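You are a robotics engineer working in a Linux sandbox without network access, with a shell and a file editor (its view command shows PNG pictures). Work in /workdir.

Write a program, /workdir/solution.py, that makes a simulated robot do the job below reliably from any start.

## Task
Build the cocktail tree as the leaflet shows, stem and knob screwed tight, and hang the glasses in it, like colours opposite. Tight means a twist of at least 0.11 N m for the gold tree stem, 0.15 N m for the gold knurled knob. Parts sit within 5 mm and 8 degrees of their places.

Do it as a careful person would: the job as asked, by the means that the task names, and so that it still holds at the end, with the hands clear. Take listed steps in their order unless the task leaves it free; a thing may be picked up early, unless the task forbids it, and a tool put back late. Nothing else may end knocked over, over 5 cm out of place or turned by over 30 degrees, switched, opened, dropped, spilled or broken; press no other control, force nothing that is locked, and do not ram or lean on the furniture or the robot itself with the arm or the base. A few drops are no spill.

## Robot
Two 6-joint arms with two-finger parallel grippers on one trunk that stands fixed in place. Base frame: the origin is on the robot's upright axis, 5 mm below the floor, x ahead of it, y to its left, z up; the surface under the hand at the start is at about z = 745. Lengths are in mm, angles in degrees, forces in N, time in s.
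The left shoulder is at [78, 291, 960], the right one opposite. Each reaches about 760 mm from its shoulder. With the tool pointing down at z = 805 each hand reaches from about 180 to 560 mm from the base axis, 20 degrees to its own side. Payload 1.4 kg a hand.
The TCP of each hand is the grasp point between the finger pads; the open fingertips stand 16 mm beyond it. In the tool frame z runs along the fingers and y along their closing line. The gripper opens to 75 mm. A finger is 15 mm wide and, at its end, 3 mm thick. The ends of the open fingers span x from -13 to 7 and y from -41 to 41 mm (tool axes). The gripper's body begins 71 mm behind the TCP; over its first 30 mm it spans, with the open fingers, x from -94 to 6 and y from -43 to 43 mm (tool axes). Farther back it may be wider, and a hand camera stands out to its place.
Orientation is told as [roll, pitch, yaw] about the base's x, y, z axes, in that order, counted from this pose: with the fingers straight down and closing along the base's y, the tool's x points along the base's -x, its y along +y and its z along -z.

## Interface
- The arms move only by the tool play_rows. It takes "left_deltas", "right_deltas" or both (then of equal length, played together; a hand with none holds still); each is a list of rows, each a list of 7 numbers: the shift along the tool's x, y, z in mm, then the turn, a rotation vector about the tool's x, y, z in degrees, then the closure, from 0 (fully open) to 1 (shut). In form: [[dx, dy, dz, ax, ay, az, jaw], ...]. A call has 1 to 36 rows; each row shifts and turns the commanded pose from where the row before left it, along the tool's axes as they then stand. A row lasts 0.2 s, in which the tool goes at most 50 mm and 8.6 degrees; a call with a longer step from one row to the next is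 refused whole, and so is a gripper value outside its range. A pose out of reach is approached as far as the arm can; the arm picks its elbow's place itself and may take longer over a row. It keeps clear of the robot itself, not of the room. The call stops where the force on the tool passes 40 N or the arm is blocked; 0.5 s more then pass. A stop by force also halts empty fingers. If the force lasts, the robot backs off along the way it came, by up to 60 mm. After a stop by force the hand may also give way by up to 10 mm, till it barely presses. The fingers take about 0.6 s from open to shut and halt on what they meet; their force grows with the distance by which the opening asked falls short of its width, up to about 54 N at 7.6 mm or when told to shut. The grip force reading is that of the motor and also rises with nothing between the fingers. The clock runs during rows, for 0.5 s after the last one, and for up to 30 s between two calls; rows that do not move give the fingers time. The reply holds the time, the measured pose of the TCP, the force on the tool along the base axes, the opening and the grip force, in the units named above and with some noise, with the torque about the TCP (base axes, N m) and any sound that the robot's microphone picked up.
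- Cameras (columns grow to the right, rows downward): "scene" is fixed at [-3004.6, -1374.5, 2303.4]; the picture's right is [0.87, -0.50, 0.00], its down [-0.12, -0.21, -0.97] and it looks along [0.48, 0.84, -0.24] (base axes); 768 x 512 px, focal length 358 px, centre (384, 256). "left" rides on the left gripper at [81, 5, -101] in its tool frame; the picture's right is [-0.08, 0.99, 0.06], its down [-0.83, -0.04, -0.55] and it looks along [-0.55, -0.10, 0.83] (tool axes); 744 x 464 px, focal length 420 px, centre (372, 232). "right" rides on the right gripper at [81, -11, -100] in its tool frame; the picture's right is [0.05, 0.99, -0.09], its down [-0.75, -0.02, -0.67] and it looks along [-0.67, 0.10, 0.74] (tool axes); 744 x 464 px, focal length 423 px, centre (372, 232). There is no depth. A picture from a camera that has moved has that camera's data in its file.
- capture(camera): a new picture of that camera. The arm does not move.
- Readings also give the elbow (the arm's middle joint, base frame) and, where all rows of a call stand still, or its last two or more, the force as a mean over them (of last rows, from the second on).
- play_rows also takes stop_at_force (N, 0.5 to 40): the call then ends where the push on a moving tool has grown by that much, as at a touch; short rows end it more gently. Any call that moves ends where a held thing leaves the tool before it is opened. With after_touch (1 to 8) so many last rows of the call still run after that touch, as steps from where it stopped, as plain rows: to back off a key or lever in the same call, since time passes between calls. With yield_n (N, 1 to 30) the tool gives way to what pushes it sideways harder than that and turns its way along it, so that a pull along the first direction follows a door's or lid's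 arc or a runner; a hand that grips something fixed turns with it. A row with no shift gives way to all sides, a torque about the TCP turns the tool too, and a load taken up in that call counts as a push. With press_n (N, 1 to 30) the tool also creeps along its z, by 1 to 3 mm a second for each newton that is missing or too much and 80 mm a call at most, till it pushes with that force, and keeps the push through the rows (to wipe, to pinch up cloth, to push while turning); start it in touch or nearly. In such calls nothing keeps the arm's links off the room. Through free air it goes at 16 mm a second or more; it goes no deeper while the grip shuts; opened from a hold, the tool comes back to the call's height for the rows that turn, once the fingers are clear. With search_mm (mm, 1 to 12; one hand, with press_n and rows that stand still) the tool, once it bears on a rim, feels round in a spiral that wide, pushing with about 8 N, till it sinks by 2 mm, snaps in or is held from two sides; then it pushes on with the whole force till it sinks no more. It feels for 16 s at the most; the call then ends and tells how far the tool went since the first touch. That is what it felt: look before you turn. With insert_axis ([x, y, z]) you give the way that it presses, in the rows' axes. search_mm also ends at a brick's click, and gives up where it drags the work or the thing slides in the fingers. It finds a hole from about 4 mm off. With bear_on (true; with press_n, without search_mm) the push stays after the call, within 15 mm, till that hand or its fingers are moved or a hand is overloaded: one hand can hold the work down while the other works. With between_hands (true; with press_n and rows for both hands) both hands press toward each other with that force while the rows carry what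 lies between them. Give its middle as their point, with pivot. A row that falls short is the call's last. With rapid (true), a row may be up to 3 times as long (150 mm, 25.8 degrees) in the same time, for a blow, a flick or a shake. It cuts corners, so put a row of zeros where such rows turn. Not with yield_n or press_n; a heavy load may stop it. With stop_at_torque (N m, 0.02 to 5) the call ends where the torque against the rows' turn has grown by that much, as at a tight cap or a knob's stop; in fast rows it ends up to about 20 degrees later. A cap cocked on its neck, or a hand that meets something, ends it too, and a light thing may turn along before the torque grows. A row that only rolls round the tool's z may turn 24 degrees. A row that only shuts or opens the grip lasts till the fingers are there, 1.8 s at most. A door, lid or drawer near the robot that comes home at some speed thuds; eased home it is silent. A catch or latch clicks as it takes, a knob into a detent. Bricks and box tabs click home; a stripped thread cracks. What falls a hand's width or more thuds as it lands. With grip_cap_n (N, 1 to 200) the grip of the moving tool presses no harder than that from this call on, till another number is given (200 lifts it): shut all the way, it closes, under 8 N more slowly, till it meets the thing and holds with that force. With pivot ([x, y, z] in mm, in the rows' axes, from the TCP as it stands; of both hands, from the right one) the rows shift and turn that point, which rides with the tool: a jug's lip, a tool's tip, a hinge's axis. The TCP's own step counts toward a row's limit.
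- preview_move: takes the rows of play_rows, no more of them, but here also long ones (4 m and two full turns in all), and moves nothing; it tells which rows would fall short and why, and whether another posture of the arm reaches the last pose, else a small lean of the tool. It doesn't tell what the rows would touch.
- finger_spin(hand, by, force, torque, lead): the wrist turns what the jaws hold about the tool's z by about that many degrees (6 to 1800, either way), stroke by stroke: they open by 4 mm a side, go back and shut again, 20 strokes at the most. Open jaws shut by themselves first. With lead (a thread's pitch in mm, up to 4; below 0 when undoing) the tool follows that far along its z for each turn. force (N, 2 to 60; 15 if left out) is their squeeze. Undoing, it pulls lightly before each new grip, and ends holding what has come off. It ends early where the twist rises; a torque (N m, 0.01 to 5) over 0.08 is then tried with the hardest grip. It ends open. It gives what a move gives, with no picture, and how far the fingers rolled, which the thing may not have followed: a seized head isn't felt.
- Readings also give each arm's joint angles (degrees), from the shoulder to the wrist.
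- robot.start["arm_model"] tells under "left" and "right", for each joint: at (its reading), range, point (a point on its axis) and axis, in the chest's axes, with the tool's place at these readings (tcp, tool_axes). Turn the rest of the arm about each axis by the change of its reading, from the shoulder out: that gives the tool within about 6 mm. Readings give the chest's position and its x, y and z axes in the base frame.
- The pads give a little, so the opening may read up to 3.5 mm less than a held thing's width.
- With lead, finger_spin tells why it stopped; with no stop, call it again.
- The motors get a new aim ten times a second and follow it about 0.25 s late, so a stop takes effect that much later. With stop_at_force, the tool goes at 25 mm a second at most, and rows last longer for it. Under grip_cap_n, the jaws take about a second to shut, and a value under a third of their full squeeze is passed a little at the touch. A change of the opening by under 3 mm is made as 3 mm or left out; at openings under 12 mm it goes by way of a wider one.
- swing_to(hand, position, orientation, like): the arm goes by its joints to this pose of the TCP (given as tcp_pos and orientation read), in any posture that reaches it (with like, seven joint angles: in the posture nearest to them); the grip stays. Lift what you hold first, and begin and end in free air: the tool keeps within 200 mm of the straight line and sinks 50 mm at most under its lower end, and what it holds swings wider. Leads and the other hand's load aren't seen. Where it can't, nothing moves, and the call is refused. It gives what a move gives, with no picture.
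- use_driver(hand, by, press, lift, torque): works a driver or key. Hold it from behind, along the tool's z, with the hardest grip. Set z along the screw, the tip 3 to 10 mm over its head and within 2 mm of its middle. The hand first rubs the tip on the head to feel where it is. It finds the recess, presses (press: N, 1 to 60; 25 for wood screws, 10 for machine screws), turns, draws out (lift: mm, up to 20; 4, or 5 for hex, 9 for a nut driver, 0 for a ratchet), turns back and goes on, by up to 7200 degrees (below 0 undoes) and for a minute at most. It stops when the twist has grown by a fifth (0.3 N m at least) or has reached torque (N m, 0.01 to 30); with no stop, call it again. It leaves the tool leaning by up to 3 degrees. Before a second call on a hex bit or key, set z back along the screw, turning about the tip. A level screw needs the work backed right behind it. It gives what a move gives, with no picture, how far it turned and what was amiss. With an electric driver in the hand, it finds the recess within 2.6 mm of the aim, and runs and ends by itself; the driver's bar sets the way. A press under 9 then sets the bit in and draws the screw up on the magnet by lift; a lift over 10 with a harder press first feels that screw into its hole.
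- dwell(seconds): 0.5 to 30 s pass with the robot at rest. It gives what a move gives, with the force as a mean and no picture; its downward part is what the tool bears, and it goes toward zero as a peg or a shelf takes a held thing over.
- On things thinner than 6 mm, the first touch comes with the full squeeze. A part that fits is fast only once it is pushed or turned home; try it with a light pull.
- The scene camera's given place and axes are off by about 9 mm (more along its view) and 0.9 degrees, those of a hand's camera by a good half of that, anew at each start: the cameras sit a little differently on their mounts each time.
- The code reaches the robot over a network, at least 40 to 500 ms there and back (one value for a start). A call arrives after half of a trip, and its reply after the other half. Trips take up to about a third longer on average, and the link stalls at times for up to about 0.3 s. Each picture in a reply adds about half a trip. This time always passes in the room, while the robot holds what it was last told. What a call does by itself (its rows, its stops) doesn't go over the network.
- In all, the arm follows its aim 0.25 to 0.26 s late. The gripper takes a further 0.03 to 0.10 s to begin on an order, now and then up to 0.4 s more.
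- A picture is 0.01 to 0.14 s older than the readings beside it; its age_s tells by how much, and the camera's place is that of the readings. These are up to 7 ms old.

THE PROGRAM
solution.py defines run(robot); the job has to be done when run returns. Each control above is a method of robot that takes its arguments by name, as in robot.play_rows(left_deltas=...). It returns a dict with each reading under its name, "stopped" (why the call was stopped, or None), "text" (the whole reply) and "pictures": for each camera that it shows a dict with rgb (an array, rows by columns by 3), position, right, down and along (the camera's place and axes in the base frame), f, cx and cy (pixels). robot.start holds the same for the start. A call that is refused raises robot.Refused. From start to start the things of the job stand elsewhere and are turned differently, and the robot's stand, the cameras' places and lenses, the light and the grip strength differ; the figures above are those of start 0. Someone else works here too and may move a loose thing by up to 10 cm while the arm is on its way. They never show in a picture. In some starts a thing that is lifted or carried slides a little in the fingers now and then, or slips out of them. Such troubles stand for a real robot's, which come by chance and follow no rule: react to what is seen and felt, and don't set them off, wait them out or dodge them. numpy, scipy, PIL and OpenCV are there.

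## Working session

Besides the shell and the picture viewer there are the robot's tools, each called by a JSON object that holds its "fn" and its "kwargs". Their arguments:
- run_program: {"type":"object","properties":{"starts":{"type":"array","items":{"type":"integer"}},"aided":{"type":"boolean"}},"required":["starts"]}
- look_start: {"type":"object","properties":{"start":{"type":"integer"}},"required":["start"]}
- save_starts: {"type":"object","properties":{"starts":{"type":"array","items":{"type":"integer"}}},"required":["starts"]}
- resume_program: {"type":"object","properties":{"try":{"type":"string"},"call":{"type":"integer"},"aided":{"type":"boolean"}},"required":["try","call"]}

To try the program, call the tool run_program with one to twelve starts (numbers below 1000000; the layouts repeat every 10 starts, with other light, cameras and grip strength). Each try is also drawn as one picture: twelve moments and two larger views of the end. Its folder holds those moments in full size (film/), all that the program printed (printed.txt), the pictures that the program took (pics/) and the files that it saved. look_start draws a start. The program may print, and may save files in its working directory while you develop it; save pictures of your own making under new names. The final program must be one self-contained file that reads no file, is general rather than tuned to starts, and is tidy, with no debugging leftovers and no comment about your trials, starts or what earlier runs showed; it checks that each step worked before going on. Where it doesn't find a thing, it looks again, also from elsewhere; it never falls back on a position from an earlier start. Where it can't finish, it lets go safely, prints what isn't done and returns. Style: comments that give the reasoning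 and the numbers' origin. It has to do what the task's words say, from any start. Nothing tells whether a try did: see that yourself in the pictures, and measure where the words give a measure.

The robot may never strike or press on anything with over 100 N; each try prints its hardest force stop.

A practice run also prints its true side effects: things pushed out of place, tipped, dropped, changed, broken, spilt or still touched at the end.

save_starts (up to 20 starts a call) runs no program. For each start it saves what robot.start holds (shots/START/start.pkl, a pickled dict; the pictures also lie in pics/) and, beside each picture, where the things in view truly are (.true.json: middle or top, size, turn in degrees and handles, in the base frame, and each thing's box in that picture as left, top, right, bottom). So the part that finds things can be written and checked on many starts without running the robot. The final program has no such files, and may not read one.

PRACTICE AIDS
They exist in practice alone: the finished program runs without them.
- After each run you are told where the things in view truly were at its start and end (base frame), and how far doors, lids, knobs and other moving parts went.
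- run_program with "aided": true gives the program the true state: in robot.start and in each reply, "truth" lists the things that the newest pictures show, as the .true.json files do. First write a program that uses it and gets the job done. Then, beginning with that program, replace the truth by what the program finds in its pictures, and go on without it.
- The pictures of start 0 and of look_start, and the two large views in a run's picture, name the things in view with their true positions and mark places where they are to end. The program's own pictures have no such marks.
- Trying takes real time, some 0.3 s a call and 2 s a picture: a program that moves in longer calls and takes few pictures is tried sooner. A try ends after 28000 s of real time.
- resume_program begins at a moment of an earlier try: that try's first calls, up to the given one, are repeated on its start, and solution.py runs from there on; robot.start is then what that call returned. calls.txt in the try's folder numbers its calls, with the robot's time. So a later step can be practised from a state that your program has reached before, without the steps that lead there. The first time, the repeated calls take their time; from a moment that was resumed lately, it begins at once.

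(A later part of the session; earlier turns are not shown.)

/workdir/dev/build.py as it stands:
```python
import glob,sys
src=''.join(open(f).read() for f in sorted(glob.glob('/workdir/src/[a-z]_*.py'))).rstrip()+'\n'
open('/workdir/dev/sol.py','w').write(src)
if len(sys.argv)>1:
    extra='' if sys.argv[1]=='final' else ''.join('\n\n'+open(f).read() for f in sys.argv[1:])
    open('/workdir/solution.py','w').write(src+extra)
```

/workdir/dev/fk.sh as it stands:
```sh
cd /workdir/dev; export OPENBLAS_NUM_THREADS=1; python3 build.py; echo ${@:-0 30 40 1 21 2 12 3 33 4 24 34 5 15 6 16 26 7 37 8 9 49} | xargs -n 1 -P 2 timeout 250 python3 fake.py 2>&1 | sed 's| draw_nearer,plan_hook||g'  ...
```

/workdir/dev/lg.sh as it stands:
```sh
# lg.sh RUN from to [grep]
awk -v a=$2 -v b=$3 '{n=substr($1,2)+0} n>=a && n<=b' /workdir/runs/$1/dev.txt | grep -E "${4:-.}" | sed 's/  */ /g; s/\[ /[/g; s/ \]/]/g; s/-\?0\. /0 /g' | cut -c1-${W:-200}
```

```bash
cd /workdir/dev; sed -i 's/^OUT=\[\]/Arm.adrift=Thing.seated=False\nOUT=[]/' fake.py; bash fk.sh
```

```text
0 11 9s [424.7 157.4] >Lhu DRAG123 Lfo >Lbr >Lkn >Lbr~ Lst Lst Lst+ Lhu+ Lkn Lkn+ Lbr+ Rbr Lbr+ Lbr Lbr+ Lbr+ Lpu+ Rpi+ Rpi+ Rpu (blind)+
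30 11 10s [425.4 175.2] >Lbr >Lhu DRAG163 Lfo >Lkn >Lbr >Lbr~ Rst Lst Lst+ Lhu+ Lkn Lkn Lkn+ Rbr Lbr+ Lbr+ Lbr Lbr+ Lbr+ Lpu+ Rpi+ Rpi+ Rpu+
40 11 9s [394.7 112.3] >Lhu DRAG104 Lfo >Lbr >Lkn~ Rst Lst Lst+ Lhu+ Lkn Lkn+ Lbr Lbr+ Lbr Lbr+ Lbr Lbr+ Lbr Lbr+ Rpu+ Rpi+ Rpi+ Rpu (blind)+
1 6 8s [ 436.4 -219.6] >Lst DRAG172 Rfo >Rkn Lst Rst+ Rhu+ Rkn+ Lbr Rbr+ Lbr Rbr+ Lbr Rbr+ HOOK-br [the branch is out of reach] HOOK-br [the branch is out of reach]
2 0 3s [370.  70.] DRAG138 Rfo >Lbr~ q[ 28.8  29.  132.9  38.7  68.9  88.7] all[5.1] links[30.] hand[-0.5] ->q[ 13.6  57.9  66.2  61.3 104.  -76. ] all[28.2] links[30.] hand[30.] [the left arm finds no free way set_aside,put_down,go] >[the left arm finds no free way set
21 0 5s [ 460. -200.] >Rpi >Rst DRAG315 Rfo >Rkn >Rpu >HOOK-br [the branch is out of reach] >HOOK-br [the branch is out of reach]
12 0 3s [ 380. -500.] >Rst >Rkn DRAG200 Rfo >Rpu >Rbr~ >HOOK-br [the branch is out of reach] >HOOK-br [the branch is out of reach]
33 0 4s [430. 175.] >Lbr >Lbr >Lst DRAG321 Lfo >Lbr~ >HOOK-kn >HOOK-kn [the knob is out of reach] >HOOK-kn [the knob is out of reach]
3 11 7s [ 416.9 -175.1] >Lst DRAG136 Rfo Lst Rst+ Rhu+ Rkn Rkn+ Rbr Rbr+ Rbr+ Rbr+ Lbr+ Rpu+ Rpi+ Rpi+ Rpu+
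24 11 7s [344.2  41.9] DRAG110 Lfo >Rkn Lst Lst+ Rhu+ Rkn Rkn Lkn+ Lbr+ Lbr+ Lbr+ Lbr Lbr+ Rpu+ Rpi+ Rpi (blind)+ Rpu (blind)+
4 11 8s [433.9 221.2] DRAG83 Lfo >Lkn Lst Lst Lst+ Lhu+ Lkn Lkn+ Lbr+ Lbr Lbr+ Lbr Lbr+ HOOK-br Lbr+ Lpu+ Lpi+ Rpi+ Rpu (blind)+
34 11 8s [468. 159.] >Lkn Lst Lst+ Lhu+ Lkn Lkn+ Lbr+ Lbr Lbr+ Lbr Lbr+ Lbr+ Lpu+ Lpi+ Rpi+ Rpu+
5 11 11s [424.  175.4] DRAG130 Lfo >Lbr >>Rpi >Rhu~ >HOOK-br >Lbr~ >HOOK-kn >Lkn~ Rst Lst+ Rhu+ Lkn Lkn Lkn+ Lbr+ Lbr+ Lbr+ Lbr Lbr+ Rpi+ Lpu+ Rpu (blind)+ Rpi (blind)+
15 11 7s [351.8 -56.3] DRAG46 Lfo Rst Rst Rst+ Rhu+ Rkn Rkn Rkn+ Lbr+ Lbr Lbr+ Lbr+ Lbr (blind)+ Rpu+ Rpi+ Rpi+ Rpu+
6 11 8s [462. 269.] Lst Lst+ Lhu+ Lkn Lkn Lkn+ Lbr Lbr+ Lbr Lbr+ Lbr+ Lbr+ Lpu+ Lpi+ Lpi+ Lpu+
16 11 7s [444.5 207.3] DRAG78 Lfo Lst Lst+ Lhu+ Lkn Lkn+ Lbr Lbr+ Lbr Lbr+ Lbr+ Lbr+ Lpu+ Rpi+ Rpi+ Lpu+
7 11 10s [434.9 208.2] >Lbr >Lhu DRAG305 Lfo >Lbr >HOOK-br >Lbr~ Rst Rst Lst+ Lhu+ Lkn Rkn Lkn+ Rbr Lbr+ Lbr+ Lbr+ Lbr Lbr+ Lpu+ Rpi+ Rpi+ Rpu (blind)+
26 11 14s [ 406.  -129.6] >Lst DRAG127 Rfo >Rhu >HOOK-kn [the right arm has no room to approach draw_nearer,hover] Lst Rst+ Rhu+ Lkn~ Rkn+ Rbr+ Lbr Rbr+ Lbr Rbr+ Lbr+ Rpu+ Rpi+ Rpi+ Rpu+
37 11 9s [372.2  41.6] >Lhu DRAG168 Rfo >Lkn Rst Lst Lst+ Lhu+ Lkn Lkn Lkn+ Rbr+ Lbr+ Lbr Lbr+ Lbr Lbr+ Lpu+ Rpi+ Rpu+ Rpi (blind)+
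8 11 13s [395.4 119.1] >Lbr DRAG86 Lfo >Lkn~ >Lbr Rst Lst+ Rhu+ Lkn Rkn Lkn+ Lbr+ Lbr Lbr+ Lbr Lbr+ Lbr+ Lpi+ Rpu+ Rpu (blind)+ Rpi+
9 11 10s [384.2  82.7] >Lbr DRAG174 Lfo >Lkn >Lhu Rst Lst+ Lhu+ Lkn Lkn Lkn+ Lbr+ Lbr Lbr+ Lbr+ Lbr Lbr+ Lpi+ Rpu+ Rpu+ Rpi (blind)+
49 11 10s [ 442.2 -157.6] >Rbr DRAG169 Rfo >Rhu >Lkn >Rbr Rst Rst+ Rhu+ Lkn Rkn+ Rbr+ Lbr Rbr+ Lbr Rbr+ Rbr Rbr+ Rpi+ Rpu+ Rpu+ Rpi+
```

{"fn": "run_program", "kwargs": {"starts": [9,7,6,5,13,15], "aided": true}}

```text
start 9: the program ran to its end; ended at 1185 s after 886 calls; force stops 0; side effects: none; picture: runs/022_start9/film.png
truly, at the start (base frame, mm): marble tree foot middle [553.0, 147.0, 751.0], turned -89.0 degrees; walnut hub middle [349.0, -51.0, 744.0], turned 132.0 degrees; gold tree branch middle [416.0, 554.0, 736.0], turned -168.0 degrees; purple cordial glass middle [638.0, -31.0, 768.0], turned -3.0 degrees; gold tree branch middle [424.0, 407.0, 750.0], turned 28.0 degrees; pink cordial glass middle [336.0, -161.0, 768.0], turned -112.0 degrees; gold tree branch middle [352.0, 120.0, 736.0], turned -36.0 degrees; purple cordial glass middle [549.0, -21.0, 768.0], turned 83.0 degrees; gold tree branch middle [610.0, 353.0, 736.0], turned 47.0 degrees; pink cordial glass middle [405.0, -225.0, 768.0], turned -94.0 degrees; gold tree stem middle [480.0, -130.0, 750.0], turned -94.0 degrees; gold knurled knob middle [354.0, 210.0, 742.0], turned -11.0 degrees; beech branch rest middle [504.0, 403.0, 743.0], turned -117.0 degrees
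truly, at the end (base frame, mm): marble tree foot middle [413.0, 96.0, 751.0], turned -74.0 degrees; walnut hub middle [413.0, 96.0, 894.0], turned 105.0 degrees; gold tree branch middle [395.0, 163.0, 903.0], turned 105.0 degrees; purple cordial glass middle [638.0, -31.0, 768.0], turned -3.0 degrees; gold tree branch middle [431.0, 29.0, 903.0], turned -75.0 degrees; pink cordial glass middle [235.0, -214.0, 759.0], turned -73.0 degrees; gold tree branch middle [480.0, 114.0, 903.0], turned 15.0 degrees; purple cordial glass middle [549.0, -21.0, 768.0], turned 83.0 degrees; gold tree branch middle [346.0, 78.0, 903.0], turned -165.0 degrees; pink cordial glass middle [405.0, -225.0, 768.0], turned -94.0 degrees; gold tree stem middle [413.0, 96.0, 839.0], turned 146.0 degrees; gold knurled knob middle [413.0, 96.0, 929.0], turned 118.0 degrees; beech branch rest middle [504.0, 403.0, 743.0], turned -117.0 degrees
49 Setback: the left arm was stopped on its way: stopped in row 4 (left hand): the held thing left the tool; the commanded pose is now the measured one.
53 Setback: the foot is not where it was.
589 Setback: the branch does not go onto its seat.
670 Setback: the branch does not go onto its seat.
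859 Setback: the left arm was stopped on its way: stopped in row 10 (left hand): the held thing left the tool; the commanded pose is now the measured one.
862 Setback: the pink glass slipped out of the fingers.
886 Setback: the pink glass is not where it was.
[886] END 7 pics 170 cpu 82

start 7: the program ran to its end; ended at 891 s after 538 calls; force stops 0; side effects: ct hub on the floor; picture: runs/022_start7/film.png
truly, at the start (base frame, mm): marble tree foot middle [698.0, 43.0, 765.0], turned -92.0 degrees; walnut hub middle [515.0, 59.0, 757.0], turned 5.0 degrees; gold tree branch middle [820.0, 482.0, 749.0], turned -1.0 degrees; purple cordial glass middle [620.0, -117.0, 781.0], turned 98.0 degrees; gold tree branch middle [491.0, 224.0, 749.0], turned -117.0 degrees; pink cordial glass middle [766.0, -139.0, 781.0], turned -82.0 degrees; gold tree branch middle [759.0, 250.0, 749.0], turned 9.0 degrees; purple cordial glass middle [506.0, -136.0, 781.0], turned -48.0 degrees; gold tree branch middle [543.0, 409.0, 749.0], turned 126.0 degrees; pink cordial glass middle [566.0, -349.0, 781.0], turned -43.0 degrees; gold tree stem middle [647.0, -208.0, 763.0], turned 55.0 degrees; gold knurled knob middle [505.0, -42.0, 756.0], turned -158.0 degrees
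truly, at the end (base frame, mm): gold tree branch middle [469.0, 548.0, 749.0], turned 120.0 degrees; gold tree branch middle [432.0, 470.0, 749.0], turned 62.0 degrees; purple cordial glass middle [506.0, -136.0, 781.0], turned -48.0 degrees; gold tree stem middle [443.0, 243.0, 853.0], turned -172.0 degrees; wooden muddler middle [499.0, -816.0, 807.0], turned -95.0 degrees; gold shaker tin middle [593.0, -824.0, 794.0], turned -95.0 degrees; small bitters bottle middle [493.0, -886.0, 789.0], turned -95.0 degrees
479 Setback: the hub does not sit in its place.
483 Setback: the hub is not where it was.
538 Setback: the hub is nowhere to be seen.
[538] END 1 pics 110 cpu 49

start 6: the program ran to its end; ended at 1145 s after 714 calls; force stops 0; side effects: none; picture: runs/022_start6/film.png
truly, at the start (base frame, mm): marble tree foot middle [462.0, 269.0, 767.0], turned -70.0 degrees; walnut hub middle [290.0, 52.0, 760.0], turned -5.0 degrees; gold tree branch middle [334.0, 588.0, 766.0], turned -81.0 degrees; purple cordial glass middle [374.0, -109.0, 784.0], turned -23.0 degrees; gold tree branch middle [463.0, 723.0, 752.0], turned -135.0 degrees; pink cordial glass middle [584.0, 53.0, 784.0], turned -58.0 degrees; gold tree branch middle [536.0, 475.0, 752.0], turned 129.0 degrees; purple cordial glass middle [480.0, 65.0, 784.0], turned 163.0 degrees; gold tree branch middle [220.0, 491.0, 752.0], turned 180.0 degrees; pink cordial glass middle [466.0, -121.0, 784.0], turned -35.0 degrees; gold tree stem middle [270.0, 278.0, 765.0], turned 118.0 degrees; gold knurled knob middle [265.0, 147.0, 758.0], turned -67.0 degrees; beech branch rest middle [380.0, 531.0, 759.0], turned -105.0 degrees
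truly, at the end (base frame, mm): marble tree foot middle [461.0, 269.0, 767.0], turned -71.0 degrees; walnut hub middle [461.0, 270.0, 910.0], turned -49.0 degrees; gold tree branch middle [514.0, 315.0, 918.0], turned 41.0 degrees; purple cordial glass middle [537.0, 337.0, 943.0], turned 16.0 degrees; gold tree branch middle [409.0, 224.0, 918.0], turned -139.0 degrees; pink cordial glass middle [396.0, 346.0, 943.0], turned 59.0 degrees; gold tree branch middle [416.0, 322.0, 918.0], turned 131.0 degrees; purple cordial glass middle [387.0, 204.0, 943.0], turned 70.0 degrees; gold tree branch middle [507.0, 217.0, 918.0], turned -49.0 degrees; pink cordial glass middle [528.0, 195.0, 943.0], turned -38.0 degrees; gold tree stem middle [461.0, 269.0, 855.0], turned 94.0 degrees; gold knurled knob middle [461.0, 269.0, 945.0], turned -124.0 degrees; beech branch rest middle [380.0, 531.0, 759.0], turned -105.0 degrees; wooden muddler middle [431.0, -648.0, 809.0], turned -84.0 degrees
405 Setback: the branch cannot be taken as planned.
The tree is built and the glasses hang in it.
[714] END 11 pics 136 cpu 71

start 5: the program ran to its end; ended at 725 s after 383 calls; force stops 0; side effects: none; picture: runs/022_start5/film.png
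truly, at the start (base frame, mm): marble tree foot middle [560.0, 167.0, 760.0], turned 57.0 degrees; gold tree branch middle [436.0, 346.0, 744.0], turned -79.0 degrees; purple cordial glass middle [474.0, -169.0, 776.0], turned 148.0 degrees; gold tree branch middle [577.0, 593.0, 744.0], turned -2.0 degrees; gold tree branch middle [733.0, 369.0, 744.0], turned 22.0 degrees; purple cordial glass middle [519.0, -43.0, 776.0], turned -118.0 degrees; pink cordial glass middle [739.0, -332.0, 776.0], turned 149.0 degrees; gold tree stem middle [450.0, -300.0, 758.0], turned 144.0 degrees; gold knurled knob middle [744.0, 22.0, 751.0], turned -180.0 degrees; wooden muddler middle [511.0, -695.0, 802.0], turned -75.0 degrees; beech branch rest middle [573.0, 416.0, 751.0], turned -103.0 degrees
truly, at the end (base frame, mm): walnut hub middle [686.0, -214.0, 752.0], turned -112.0 degrees; purple cordial glass middle [474.0, -169.0, 776.0], turned 148.0 degrees; purple cordial glass middle [519.0, -43.0, 776.0], turned -118.0 degrees; gold tree branch middle [774.0, 213.0, 744.0], turned 103.0 degrees; pink cordial glass middle [739.0, -332.0, 776.0], turned 149.0 degrees; gold tree stem middle [450.0, -300.0, 758.0], turned 144.0 degrees; gold knurled knob middle [744.0, 22.0, 751.0], turned -180.0 degrees
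Not done: 1 x stem not in the tree.
Not done: 1 x hub not in the tree.
Not done: 1 x knob not in the tree.
Not done: 4 x branch not in the tree.
Not done: 4 x glass not in the tree.
[383] END 0 pics 74 cpu 54

start 13: the program ran to its end; ended at 746 s after 495 calls; force stops 0; side effects: none; picture: runs/022_start13/film.png
truly, at the start (base frame, mm): marble tree foot middle [506.0, -65.0, 758.0], turned -59.0 degrees; walnut hub middle [279.0, -339.0, 750.0], turned -72.0 degrees; gold tree branch middle [304.0, -59.0, 742.0], turned -76.0 degrees; purple cordial glass middle [227.0, -228.0, 774.0], turned -106.0 degrees; gold tree branch middle [479.0, 202.0, 758.0], turned 133.0 degrees; pink cordial glass middle [444.0, -467.0, 774.0], turned 121.0 degrees; gold tree branch middle [338.0, 315.0, 742.0], turned 56.0 degrees; purple cordial glass middle [536.0, -381.0, 774.0], turned -161.0 degrees; gold tree branch middle [308.0, 90.0, 742.0], turned -46.0 degrees; pink cordial glass middle [416.0, -304.0, 774.0], turned -164.0 degrees; gold tree stem middle [389.0, -164.0, 756.0], turned 110.0 degrees; gold knurled knob middle [534.0, 100.0, 749.0], turned 69.0 degrees; beech branch rest middle [493.0, 237.0, 749.0], turned -134.0 degrees
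truly, at the end (base frame, mm): marble tree foot middle [425.0, -167.0, 758.0], turned -49.0 degrees; walnut hub middle [425.0, -166.0, 900.0], turned -25.0 degrees; gold tree branch middle [304.0, -59.0, 742.0], turned -76.0 degrees; purple cordial glass middle [227.0, -228.0, 774.0], turned -106.0 degrees; gold tree branch middle [479.0, 202.0, 758.0], turned 133.0 degrees; pink cordial glass middle [444.0, -467.0, 774.0], turned 121.0 degrees; gold tree branch middle [488.0, -195.0, 909.0], turned -25.0 degrees; purple cordial glass middle [536.0, -381.0, 774.0], turned -161.0 degrees; gold tree branch middle [454.0, -103.0, 909.0], turned 65.0 degrees; pink cordial glass middle [416.0, -304.0, 774.0], turned -164.0 degrees; gold tree stem middle [425.0, -167.0, 845.0], turned 75.0 degrees; gold knurled knob middle [425.0, -167.0, 936.0], turned 60.0 degrees; leaflet middle [789.0, -117.0, 870.0], turned -88.0 degrees; beech branch rest middle [493.0, 237.0, 749.0], turned -134.0 degrees
60 Setback: the stem is not where it was.
495 Setback: the right arm finds no free way.
495 Setback: the right arm finds no free way.
495 Setback: the right arm finds no free way.
[495] END 5 pics 72 cpu 49

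start 15: the program ran to its end; ended at 753 s after 492 calls; force stops 0; side effects: none; picture: runs/022_start15/film.png
truly, at the start (base frame, mm): marble tree foot middle [396.0, -21.0, 755.0], turned 57.0 degrees; walnut hub middle [598.0, -387.0, 748.0], turned -116.0 degrees; gold tree branch middle [272.0, 157.0, 740.0], turned -79.0 degrees; purple cordial glass middle [310.0, -357.0, 772.0], turned 148.0 degrees; gold tree branch middle [413.0, 405.0, 740.0], turned -2.0 degrees; pink cordial glass middle [429.0, -371.0, 772.0], turned -149.0 degrees; gold tree branch middle [569.0, 180.0, 740.0], turned 22.0 degrees; purple cordial glass middle [355.0, -231.0, 772.0], turned -118.0 degrees; gold tree branch middle [610.0, 24.0, 740.0], turned 103.0 degrees; pink cordial glass middle [574.0, -520.0, 772.0], turned 149.0 degrees; gold tree stem middle [286.0, -488.0, 753.0], turned 144.0 degrees; beech branch rest middle [409.0, 228.0, 747.0], turned -103.0 degrees
truly, at the end (base frame, mm): marble tree foot middle [356.0, -55.0, 755.0], turned 54.0 degrees; walnut hub middle [356.0, -54.0, 898.0], turned -4.0 degrees; gold tree branch middle [485.0, 376.0, 752.0], turned 102.0 degrees; gold tree branch middle [569.0, 180.0, 740.0], turned 22.0 degrees; gold tree branch middle [610.0, 24.0, 740.0], turned 103.0 degrees; pink cordial glass middle [574.0, -520.0, 772.0], turned 149.0 degrees; gold tree stem middle [356.0, -55.0, 843.0], turned -65.0 degrees; beech branch rest middle [409.0, 228.0, 747.0], turned -103.0 degrees
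478 Setback: the left arm was stopped on its way: stopped in row 7 (left hand): the held thing left the tool; the commanded pose is now the measured one.
492 Setback: the branch is out of reach.
492 Setback: the branch is out of reach.
[492] END 4 pics 80 cpu 42
```

```bash
cd /workdir/dev; bash lg.sh 022_start9 41 50 | cut -c1-130; bash lg.sh 022_start9 500 850 "press|TROUBLE" | sed "s/## press ('branch', //" | cut -c1-100; bash lg.sh 022_start9 845 886 | cut -c1-170
```

```text
[41 64] l 4 [10.8 -21.2 -3. 0 0 0.] 1.0 -> [544.9 148.5 774.1] [4.5 -22.6 -43.9] F [10.5 2.1 -0.6] t -0.01 w 7.8 50.5 
[42 66] l 4 [10.6 -21.3 -2.9 0 0 0.] 1.0 -> [528.9 145.8 774.7] [6.5 -22.8 -43.4] F [12.1 3.3 -0.1] t -0.04 w 8.1 50.1 
[43 67] l 4 [10.3 -21.5 -2.7 0 0 0.] 1.0 -> [510.1 141.7 774.5] [8.1 -22.8 -43.4] F [9. 3.9 -0.8] t 0.1 w 8.1 50.6 
[44 68] l 4 [9.9 -21.7 -2.6 0 0 0.] 1.0 -> [490.4 135.6 775.5] [9.2 -22.6 -43.4] F [12.9 4. -3.8] t 0.09 w 8.1 49.3 
[45 70] l 4 [9.8 -21.8 -2.4 0 0 0.] 1.0 -> [470.5 129.2 776.] [10.2 -22.6 -43.3] F [12. 5.1 -1.9] t 0.14 w 7.8 50.1 
[46 71] l 4 [9.7 -21.9 -2.2 0 0 0.] 1.0 -> [450.6 121.9 776.2] [11.2 -22.7 -43.4] F [11.4 6.7 -1.5] t 0.12 w 7.8 50.3 
[47 72] l 4 [9.6 -21.9 -2. 0 0 0.] 1.0 -> [430.2 113.2 777.2] [11.9 -22.8 -43.4] F [9.8 6.5 -1.3] t 0.15 w 7.5 49.6 
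[48 74] l 4 [10 -21.8 -1.5 0 0 0.] 1.0 -> [410.9 104.3 778.1] [12.9 -23.1 -43.4] F [11.4 6. -1.] t 0.18 w 7.5 50.2 
[49 76] l 4 [11.3 -21.2 -0.5 0 0 0.] 1.0 -> [342.9 67.1 770.4] [3. -20.3 -45.2] F [-0.6 -0.8 0.3] t 0.01 w 0.0 36.1 STOP stopped i
[49 76] ## TROUBLE the left arm was stopped on its way: stopped in row 4 (left hand): the held thing left the tool; the commanded 
[49 76] CHECKPOINT 
[49 76] >> draw_foot
[50 78] l 7 [-128. 180.2 -2.6 -7.2 4.1 -28.7] 0.4 -> [531.2 152.6 817.9] [0.6 -16.3 -15.1] F [-9.6 2.1 0.7] t -0.04 w 45.5 0.0 
[504 732] 0) [-0.3 0.2 22.1 -0.2 -0.] -> [0.7 0.9 19.5 -1. 0.8] False
[511 739] 0) [0 -0.4 24.2 -0.2 0.2] -> [-0.3 -0.1 19.1 -0.8 0.7] False
[516 744] 0) [1.3 0.5 23.9 0 0.1] -> [0.6 0.9 19.3 -0.4 0.4] False
[529 756] 0) [-1. 0 23.7 -0.8 0.2] -> [-0.8 -0.3 19. -1.7 0.9] False
[542 767] 0) [0.4 -3.1 24.7 0.2 -0.] -> [1.6 -1.8 19. -0.5 0.9] False
[555 778] 0) [0.2 2.6 23.3 0.5 0.2] -> [0 2.8 19.6 -0.1 0.7] False
[588 804] 0) [-1.9 7.4 26.9 0 -1.2] -> [-2.2 11.5 18.8 -0.2 -1.5] False
[589 806] ## TROUBLE the branch does not go onto its seat ['fit:2161', 'insert:2106']
[601 826] 0) [-0.5 0.2 24.6 0.2 -0.1] -> [-0.7 0.3 19.2 -0.5 0.4] False
[607 832] 0) [-0.1 -0.3 24. 0.4 -0.1] -> [-0.1 0.2 19.8 -0.3 0.5] False
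[611 836] 0) [-0.2 -1.3 23.5 0.2 -0.] -> [-1. -0.5 19.6 -0.4 0.4] False
[616 841] 0) [0.7 0.5 23. 0.6 -0.1] -> [0.8 0.4 19.6 0.2 0.3] False
[625 849] 0) [-1.5 0.4 25. 0.1 -0.4] -> [-1.9 0.6 19.3 -0.7 0.4] False
[638 860] 0) [1.1 -1.7 23.2 0 -0.2] -> [0.7 -2.3 18.7 -0.6 0.4] False
[660 878] 0) [-0.5 2.5 23.7 0.2 -0.4] -> [-0.3 2.6 19.6 -0.3 0.1] False
[669 886] 0) [-1.9 -1.9 23.4 0.1 0.] -> [-1.8 -2.2 20.5 -0.8 0.7] False
[670 887] ## TROUBLE the branch does not go onto its seat ['fit:2161', 'insert:2106']
[683 904] 0) [-0.1 0.5 23.3 0.9 -0.7] -> [-0.9 -0.7 0.9 0.8 -0.5] True
[728 968] 3) [-0.1 0.6 24.2 -0.6 0.3] -> [-0.4 0.2 0.2 -1.3 -0.2] True
[756 1003] 1) [0.1 0.1 23.5 0.1 -0.1] -> [1.2 -0.6 0.5 0.2 -0.] True
[813 1073] 2) [0.1 -0.2 23.4 -0.1 -0.] -> [-0.3 -0.4 20.3 0.7 -0.8] False
[820 1079] 2) [-0.1 0.1 23. 0.3 -0.6] -> [-0.4 -0.1 19.7 0.7 -0.9] False
[828 1087] 2) [0.4 0.5 24.3 0.3 -0.5] -> [-0.4 0.4 19.9 0.4 -0.6] False
[835 1093] 2) [-1. -0.5 23.5 0.4 -0.3] -> [-0.3 -0.2 20.4 1.1 -1.] False
[845 1104] 2) [1.7 0.1 22.1 0.3 -0.1] -> [0.7 1.3 0.6 1.2 -0.9] True
[845 1104] l 3 [-0.2 -0.2 7. 0 0 0.] 1.0 -> [358.4 85.8 918.8] [1.2 1.7 15.2] F [3.5 -2.3 8.8] t 0.05 w 11.3 50.3 
[845 1104] ## press ('branch', 2) [1.7 0.1 22.1 0.3 -0.1] -> [0.7 1.3 0.6 1.2 -0.9] True
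[846 1105] l 2 [-6.5 5.8 -9.3 0.2 0.2 0.4] 1.0 -> [359.7 88.4 919.4] [0.5 2.5 14.8] F [-1.8 -0.4 1.] t 0.0 w 11.3 49.7 
[847 1106] l 1 [0 0 0 0 0 0.] 0.67 -> [360.5 89.3 918.3] [0.8 2.6 14.8] F [-1.9 0.6 0.2] t 0.0 w 25.2 0.1 
[848 1107] l 4 [0.6 1.7 -37.8 0 0 0.] 0.67 -> [363. 90.9 951.8] [0.9 2.8 15.1] F [-2.8 2. -1.9] t 0.02 w 25.2 0.1 
[849 1107] PIC 158 l 0.3s 10 
[850 1107] PIC 159 r 0.3s 7 
[850 1107] >> verify 
[850 1107] CHECKPOINT 
[850 1107] >> fetch pink glass[339.3 -163.5 770.9] 
[850 1107] >> pick left pink glass[339.3 -163.5 770.9] 
[851 1112] r 15 [101.8 -205. -191.8 63. 5.6 71.1] 0.0 -> [306.9 -361.5 1107.6] [0 -40.3 -13.9] F [0.6 0.2 0.1] t 0.06 w 74.8 0.1 
[852 1116] l 15 [115.5 -187.1 148.6 32.5 -11.9 72.7] 0.07 -> [333.9 -124.2 825.3] [-1.2 -27.1 -59.1] F [-0.5 0.7 0.4] t 0.03 w 70.2 0.0 
[853 1116] PIC 160 l 0.1s 2 
[854 1117] l 2 [-6.4 -9.3 27.7 -0.6 -0.5 0.6] 0.07 -> [333.8 -143.8 803.6] [-0.3 -27.3 -60.2] F [-5.1 8. 0.8] t -0.03 w 70.2 0.1 
[855 1118] l 3 [-2.9 0.4 22.2 -0.3 -0.4 -0.5] 0.07 -> [340.2 -154.5 784.9] [0.2 -27.8 -59.7] F [-0.9 2.6 0.5] t -0.05 w 70.2 0.1 
[856 1120] l 2 [0 0 0 0 0 0.] 1.0 {'grip_cap_n': 12} -> [341.9 -156.5 785.4] [0.4 -28.3 -59.5] F [1.4 -1.4 0.9] t -0.01 w 55.1 12.9 
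[857 1121] l 4 [-13.9 0.8 -26.3 0 0 -0.] 1.0 -> [338.4 -150.6 802.7] [0.4 -26.7 -59.5] F [-2.9 4.3 -1.6] t 0.01 w 55.1 12.6 
[858 1121] PIC 161 l 0.1s 2 HELD pink[2.8 -0.7 -0.1 0.6 0.6 -0.3] s0.69/0.51
[859 1125] l 20 [-100.2 350.1 -143.6 -38.3 0.4 -46.] 1.0 -> [431.1 -80.9 983.6] [-1.9 -40 -39.9] F [-3.9 4.3 -2.9] t 0.05 w 31.9 0.1 STOP stopped in row 10 (left hand): t
[859 1125] ## TROUBLE the left arm was stopped on its way: stopped in row 10 (left hand): the held thing left the tool; the commanded pose is now the measured one ['fit:2
[859 1125] CHECKPOINT 
[859 1125] >> fetch pink glass[431. -91.7 974.5] 
[860 1128] l 12 [39.5 216.2 -29.5 -7.4 13.1 -8.3] 1.0 -> [512.4 126.4 985.7] [-0.4 -27.2 -29.5] F [1.1 0.3 1.9] t 0.01 w 0.0 9.3 
[861 1131] r 13 [-141.5 328.1 270.4 -52.4 -5.9 -53.8] 0.0 -> [437.3 22.5 1014.7] [1.9 -47.1 59.3] F [-0.4 0.4 0.4] t -0.05 w 74.8 0.1 
[862 1131] PIC 162 r 0.3s 4 pink m1
[862 1131] ## TROUBLE the pink glass slipped out of the fingers ['fit:2161', 'insert:2094', 'check_hold:1802']
[862 1131] CHECKPOINT 
[863 1135] r 13 [163.4 -294.4 -295.5 52.4 5.9 53.8] 0.0 -> [308.9 -360.3 1108.7] [-0.1 -40.6 -13.5] F [1.1 0.6 0.3] t 0.01 w 74.8 0.1 
[864 1137] l 9 [125.6 43.3 12. 18.2 11.7 47.2] 0.0 -> [472.5 247.4 931.6] [-2.8 -14.5 -79.3] F [-3.2 -0.3 -1.1] t 0.05 w 75.1 0.0 
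[865 1137] PIC 163 l 0.4s 8 stem m1
[866 1142] l 18 [-19.1 -183.5 -10 -23.1 8.7 -97.6] 0.0 -> [368.4 85.7 957.] [2. -1.9 20.] F [-5.1 2.9 -0.9] t 0.01 w 75.1 0.0 
[867 1142] PIC 164 l 0.4s 9 stem m2
[868 1146] l 16 [-37.9 116.4 27.7 22.3 -10.7 78.] 0.0 -> [475.5 189.5 932.2] [-1.5 -13.5 -59.3] F [-8.5 1.3 -1.9] t 0.07 w 75.1 0.2 
[869 1146] PIC 165 l 0.3s 8 
[870 1149] l 10 [-15.2 -178.9 -39.6 7.8 9.2 30.1] 0.0 -> [314.1 131.4 953.] [-2.5 -2.2 -89.3] F [-1.6 1.6 -1.4] t 0.07 w 75.1 0.2 
[871 1149] PIC 166 l 0.5s 10 foot[-0.3 2.1 5.9 2.3 -0.7 -0.] s0.85/0.43; bran m1; NEW pink[250.4 -221.3 761.8]
[871 1149] >> look_anew pink glass[250.4 -221.3 761.8]
[872 1154] l 17 [120.8 181. -175.5 -37. -30.4 -99.6] 0.0 -> [301.1 362.9 1105.9] [0.2 -39.5 14.6] F [0.8 0.4 0.1] t -0.03 w 75.1 0.1 
[873 1156] r 9 [207.6 97.4 177.7 4.7 34.9 18.6] 0.0 -> [233.5 -199.2 886.3] [1.9 -3.6 -29.9] F [3.6 0.4 1.2] t 0.07 w 74.8 0.1 
[874 1156] PIC 167 r 0.1s 5 bran m1
[874 1156] >> fetch pink glass[250.2 -222.1 761.6] 
[874 1156] >> make_way pink glass[250.2 -222.1 761.6]
[874 1156] >> draw_nearer pink glass[250.2 -222.1 761.6]
[875 1160] r 12 [-54.4 4.5 67.1 -25.4 -11.3 38.3] 0.4 -> [298.1 -197.1 810.1] [31.6 1.1 -66.9] F [0.9 -0.4 -3.7] t -0.06 w 45.5 0.1 
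[876 1160] PIC 168 r 0.1s 3 bran m1
[877 1161] r 3 [-0.1 -12.7 18.1 -0.1 0.1 -0.2] 0.98 -> [297.6 -197.3 788.4] [31.5 1.2 -67.] F [0.3 -0.7 3.8] t -0.03 w 15.7 0.1 
[878 1163] r 2 [-0.8 -8.6 4.5 0.4 -0.5 1.] 0.98 -> [292.9 -199.2 780.2] [31.2 1.4 -67.8] F [-0.5 -0.2 1.4] t 0.02 w 0.6 0.1 
[879 1164] r 5 [-0.9 -9.7 15.1 0.2 -0.2 0.3] 0.98 -> [294.6 -199.7 763.] [31.3 1.5 -68.3] F [0.8 -0.2 3.] t 0.01 w 0.6 0.0 
[880 1169] r 20 [-1. -25.8 -15.2 0 0 0.] 0.98 -> [281.1 -204.2 764.9] [32.3 1.5 -68.5] F [0.5 1.3 -0.8] t 0.02 w 0.6 0.0 
[881 1170] r 2 [2.1 21. 9. -1.8 0.6 -0.9] 0.98 -> [294.2 -197.1 765.5] [32.7 1.4 -67.5] F [-1.1 0 2.6] t -0.07 w 0.6 0.1 
[882 1172] r 5 [0.9 28.1 -41.1 -0.2 0 -0.] 0.98 -> [294.2 -197.8 813.4] [32.4 1.4 -67.5] F [-0.7 1.1 -2.] t -0.01 w 0.6 0.1 
[882 1172] >> look_anew pink glass[251.5 -219.9 761.9]
[883 1178] r 29 [-71.1 274. -27.6 -48.5 -12.5 -178.5] 0.0 -> [262.2 -230.1 883.2] [-1.3 -4.5 109.8] F [2.1 1.6 -0.5] t -0.01 w 75.1 0.0 
[884 1178] PIC 169 r 0.2s 4 bran m1; pink[-12.7 0.8 -2. -2.4 4.2 -7.1] s0.60/0.60
[884 1178] CHECKPOINT 
[884 1178] >> fetch pink glass[236.9 -215. 763.] 
[884 1178] >> make_way pink glass[236.9 -215. 763.]
[884 1178] >> draw_nearer pink glass[236.9 -215. 763.]
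[885 1185] r 30 [-144.2 -174.6 42.4 16.7 -22.6 173.2] 0.4 -> [295.5 -188.7 808.6] [31. 0.6 -63.5] F [0 -0.1 1.8] t 0.09 w 44.9 0.2 
[886 1185] PIC 170 r 0.2s 3 bran m1; pink m1
[886 1185] ## TROUBLE the pink glass is not where it was ['draw_nearer:1880']
[886 1185] ## END 7 pics 170 cpu 82
```

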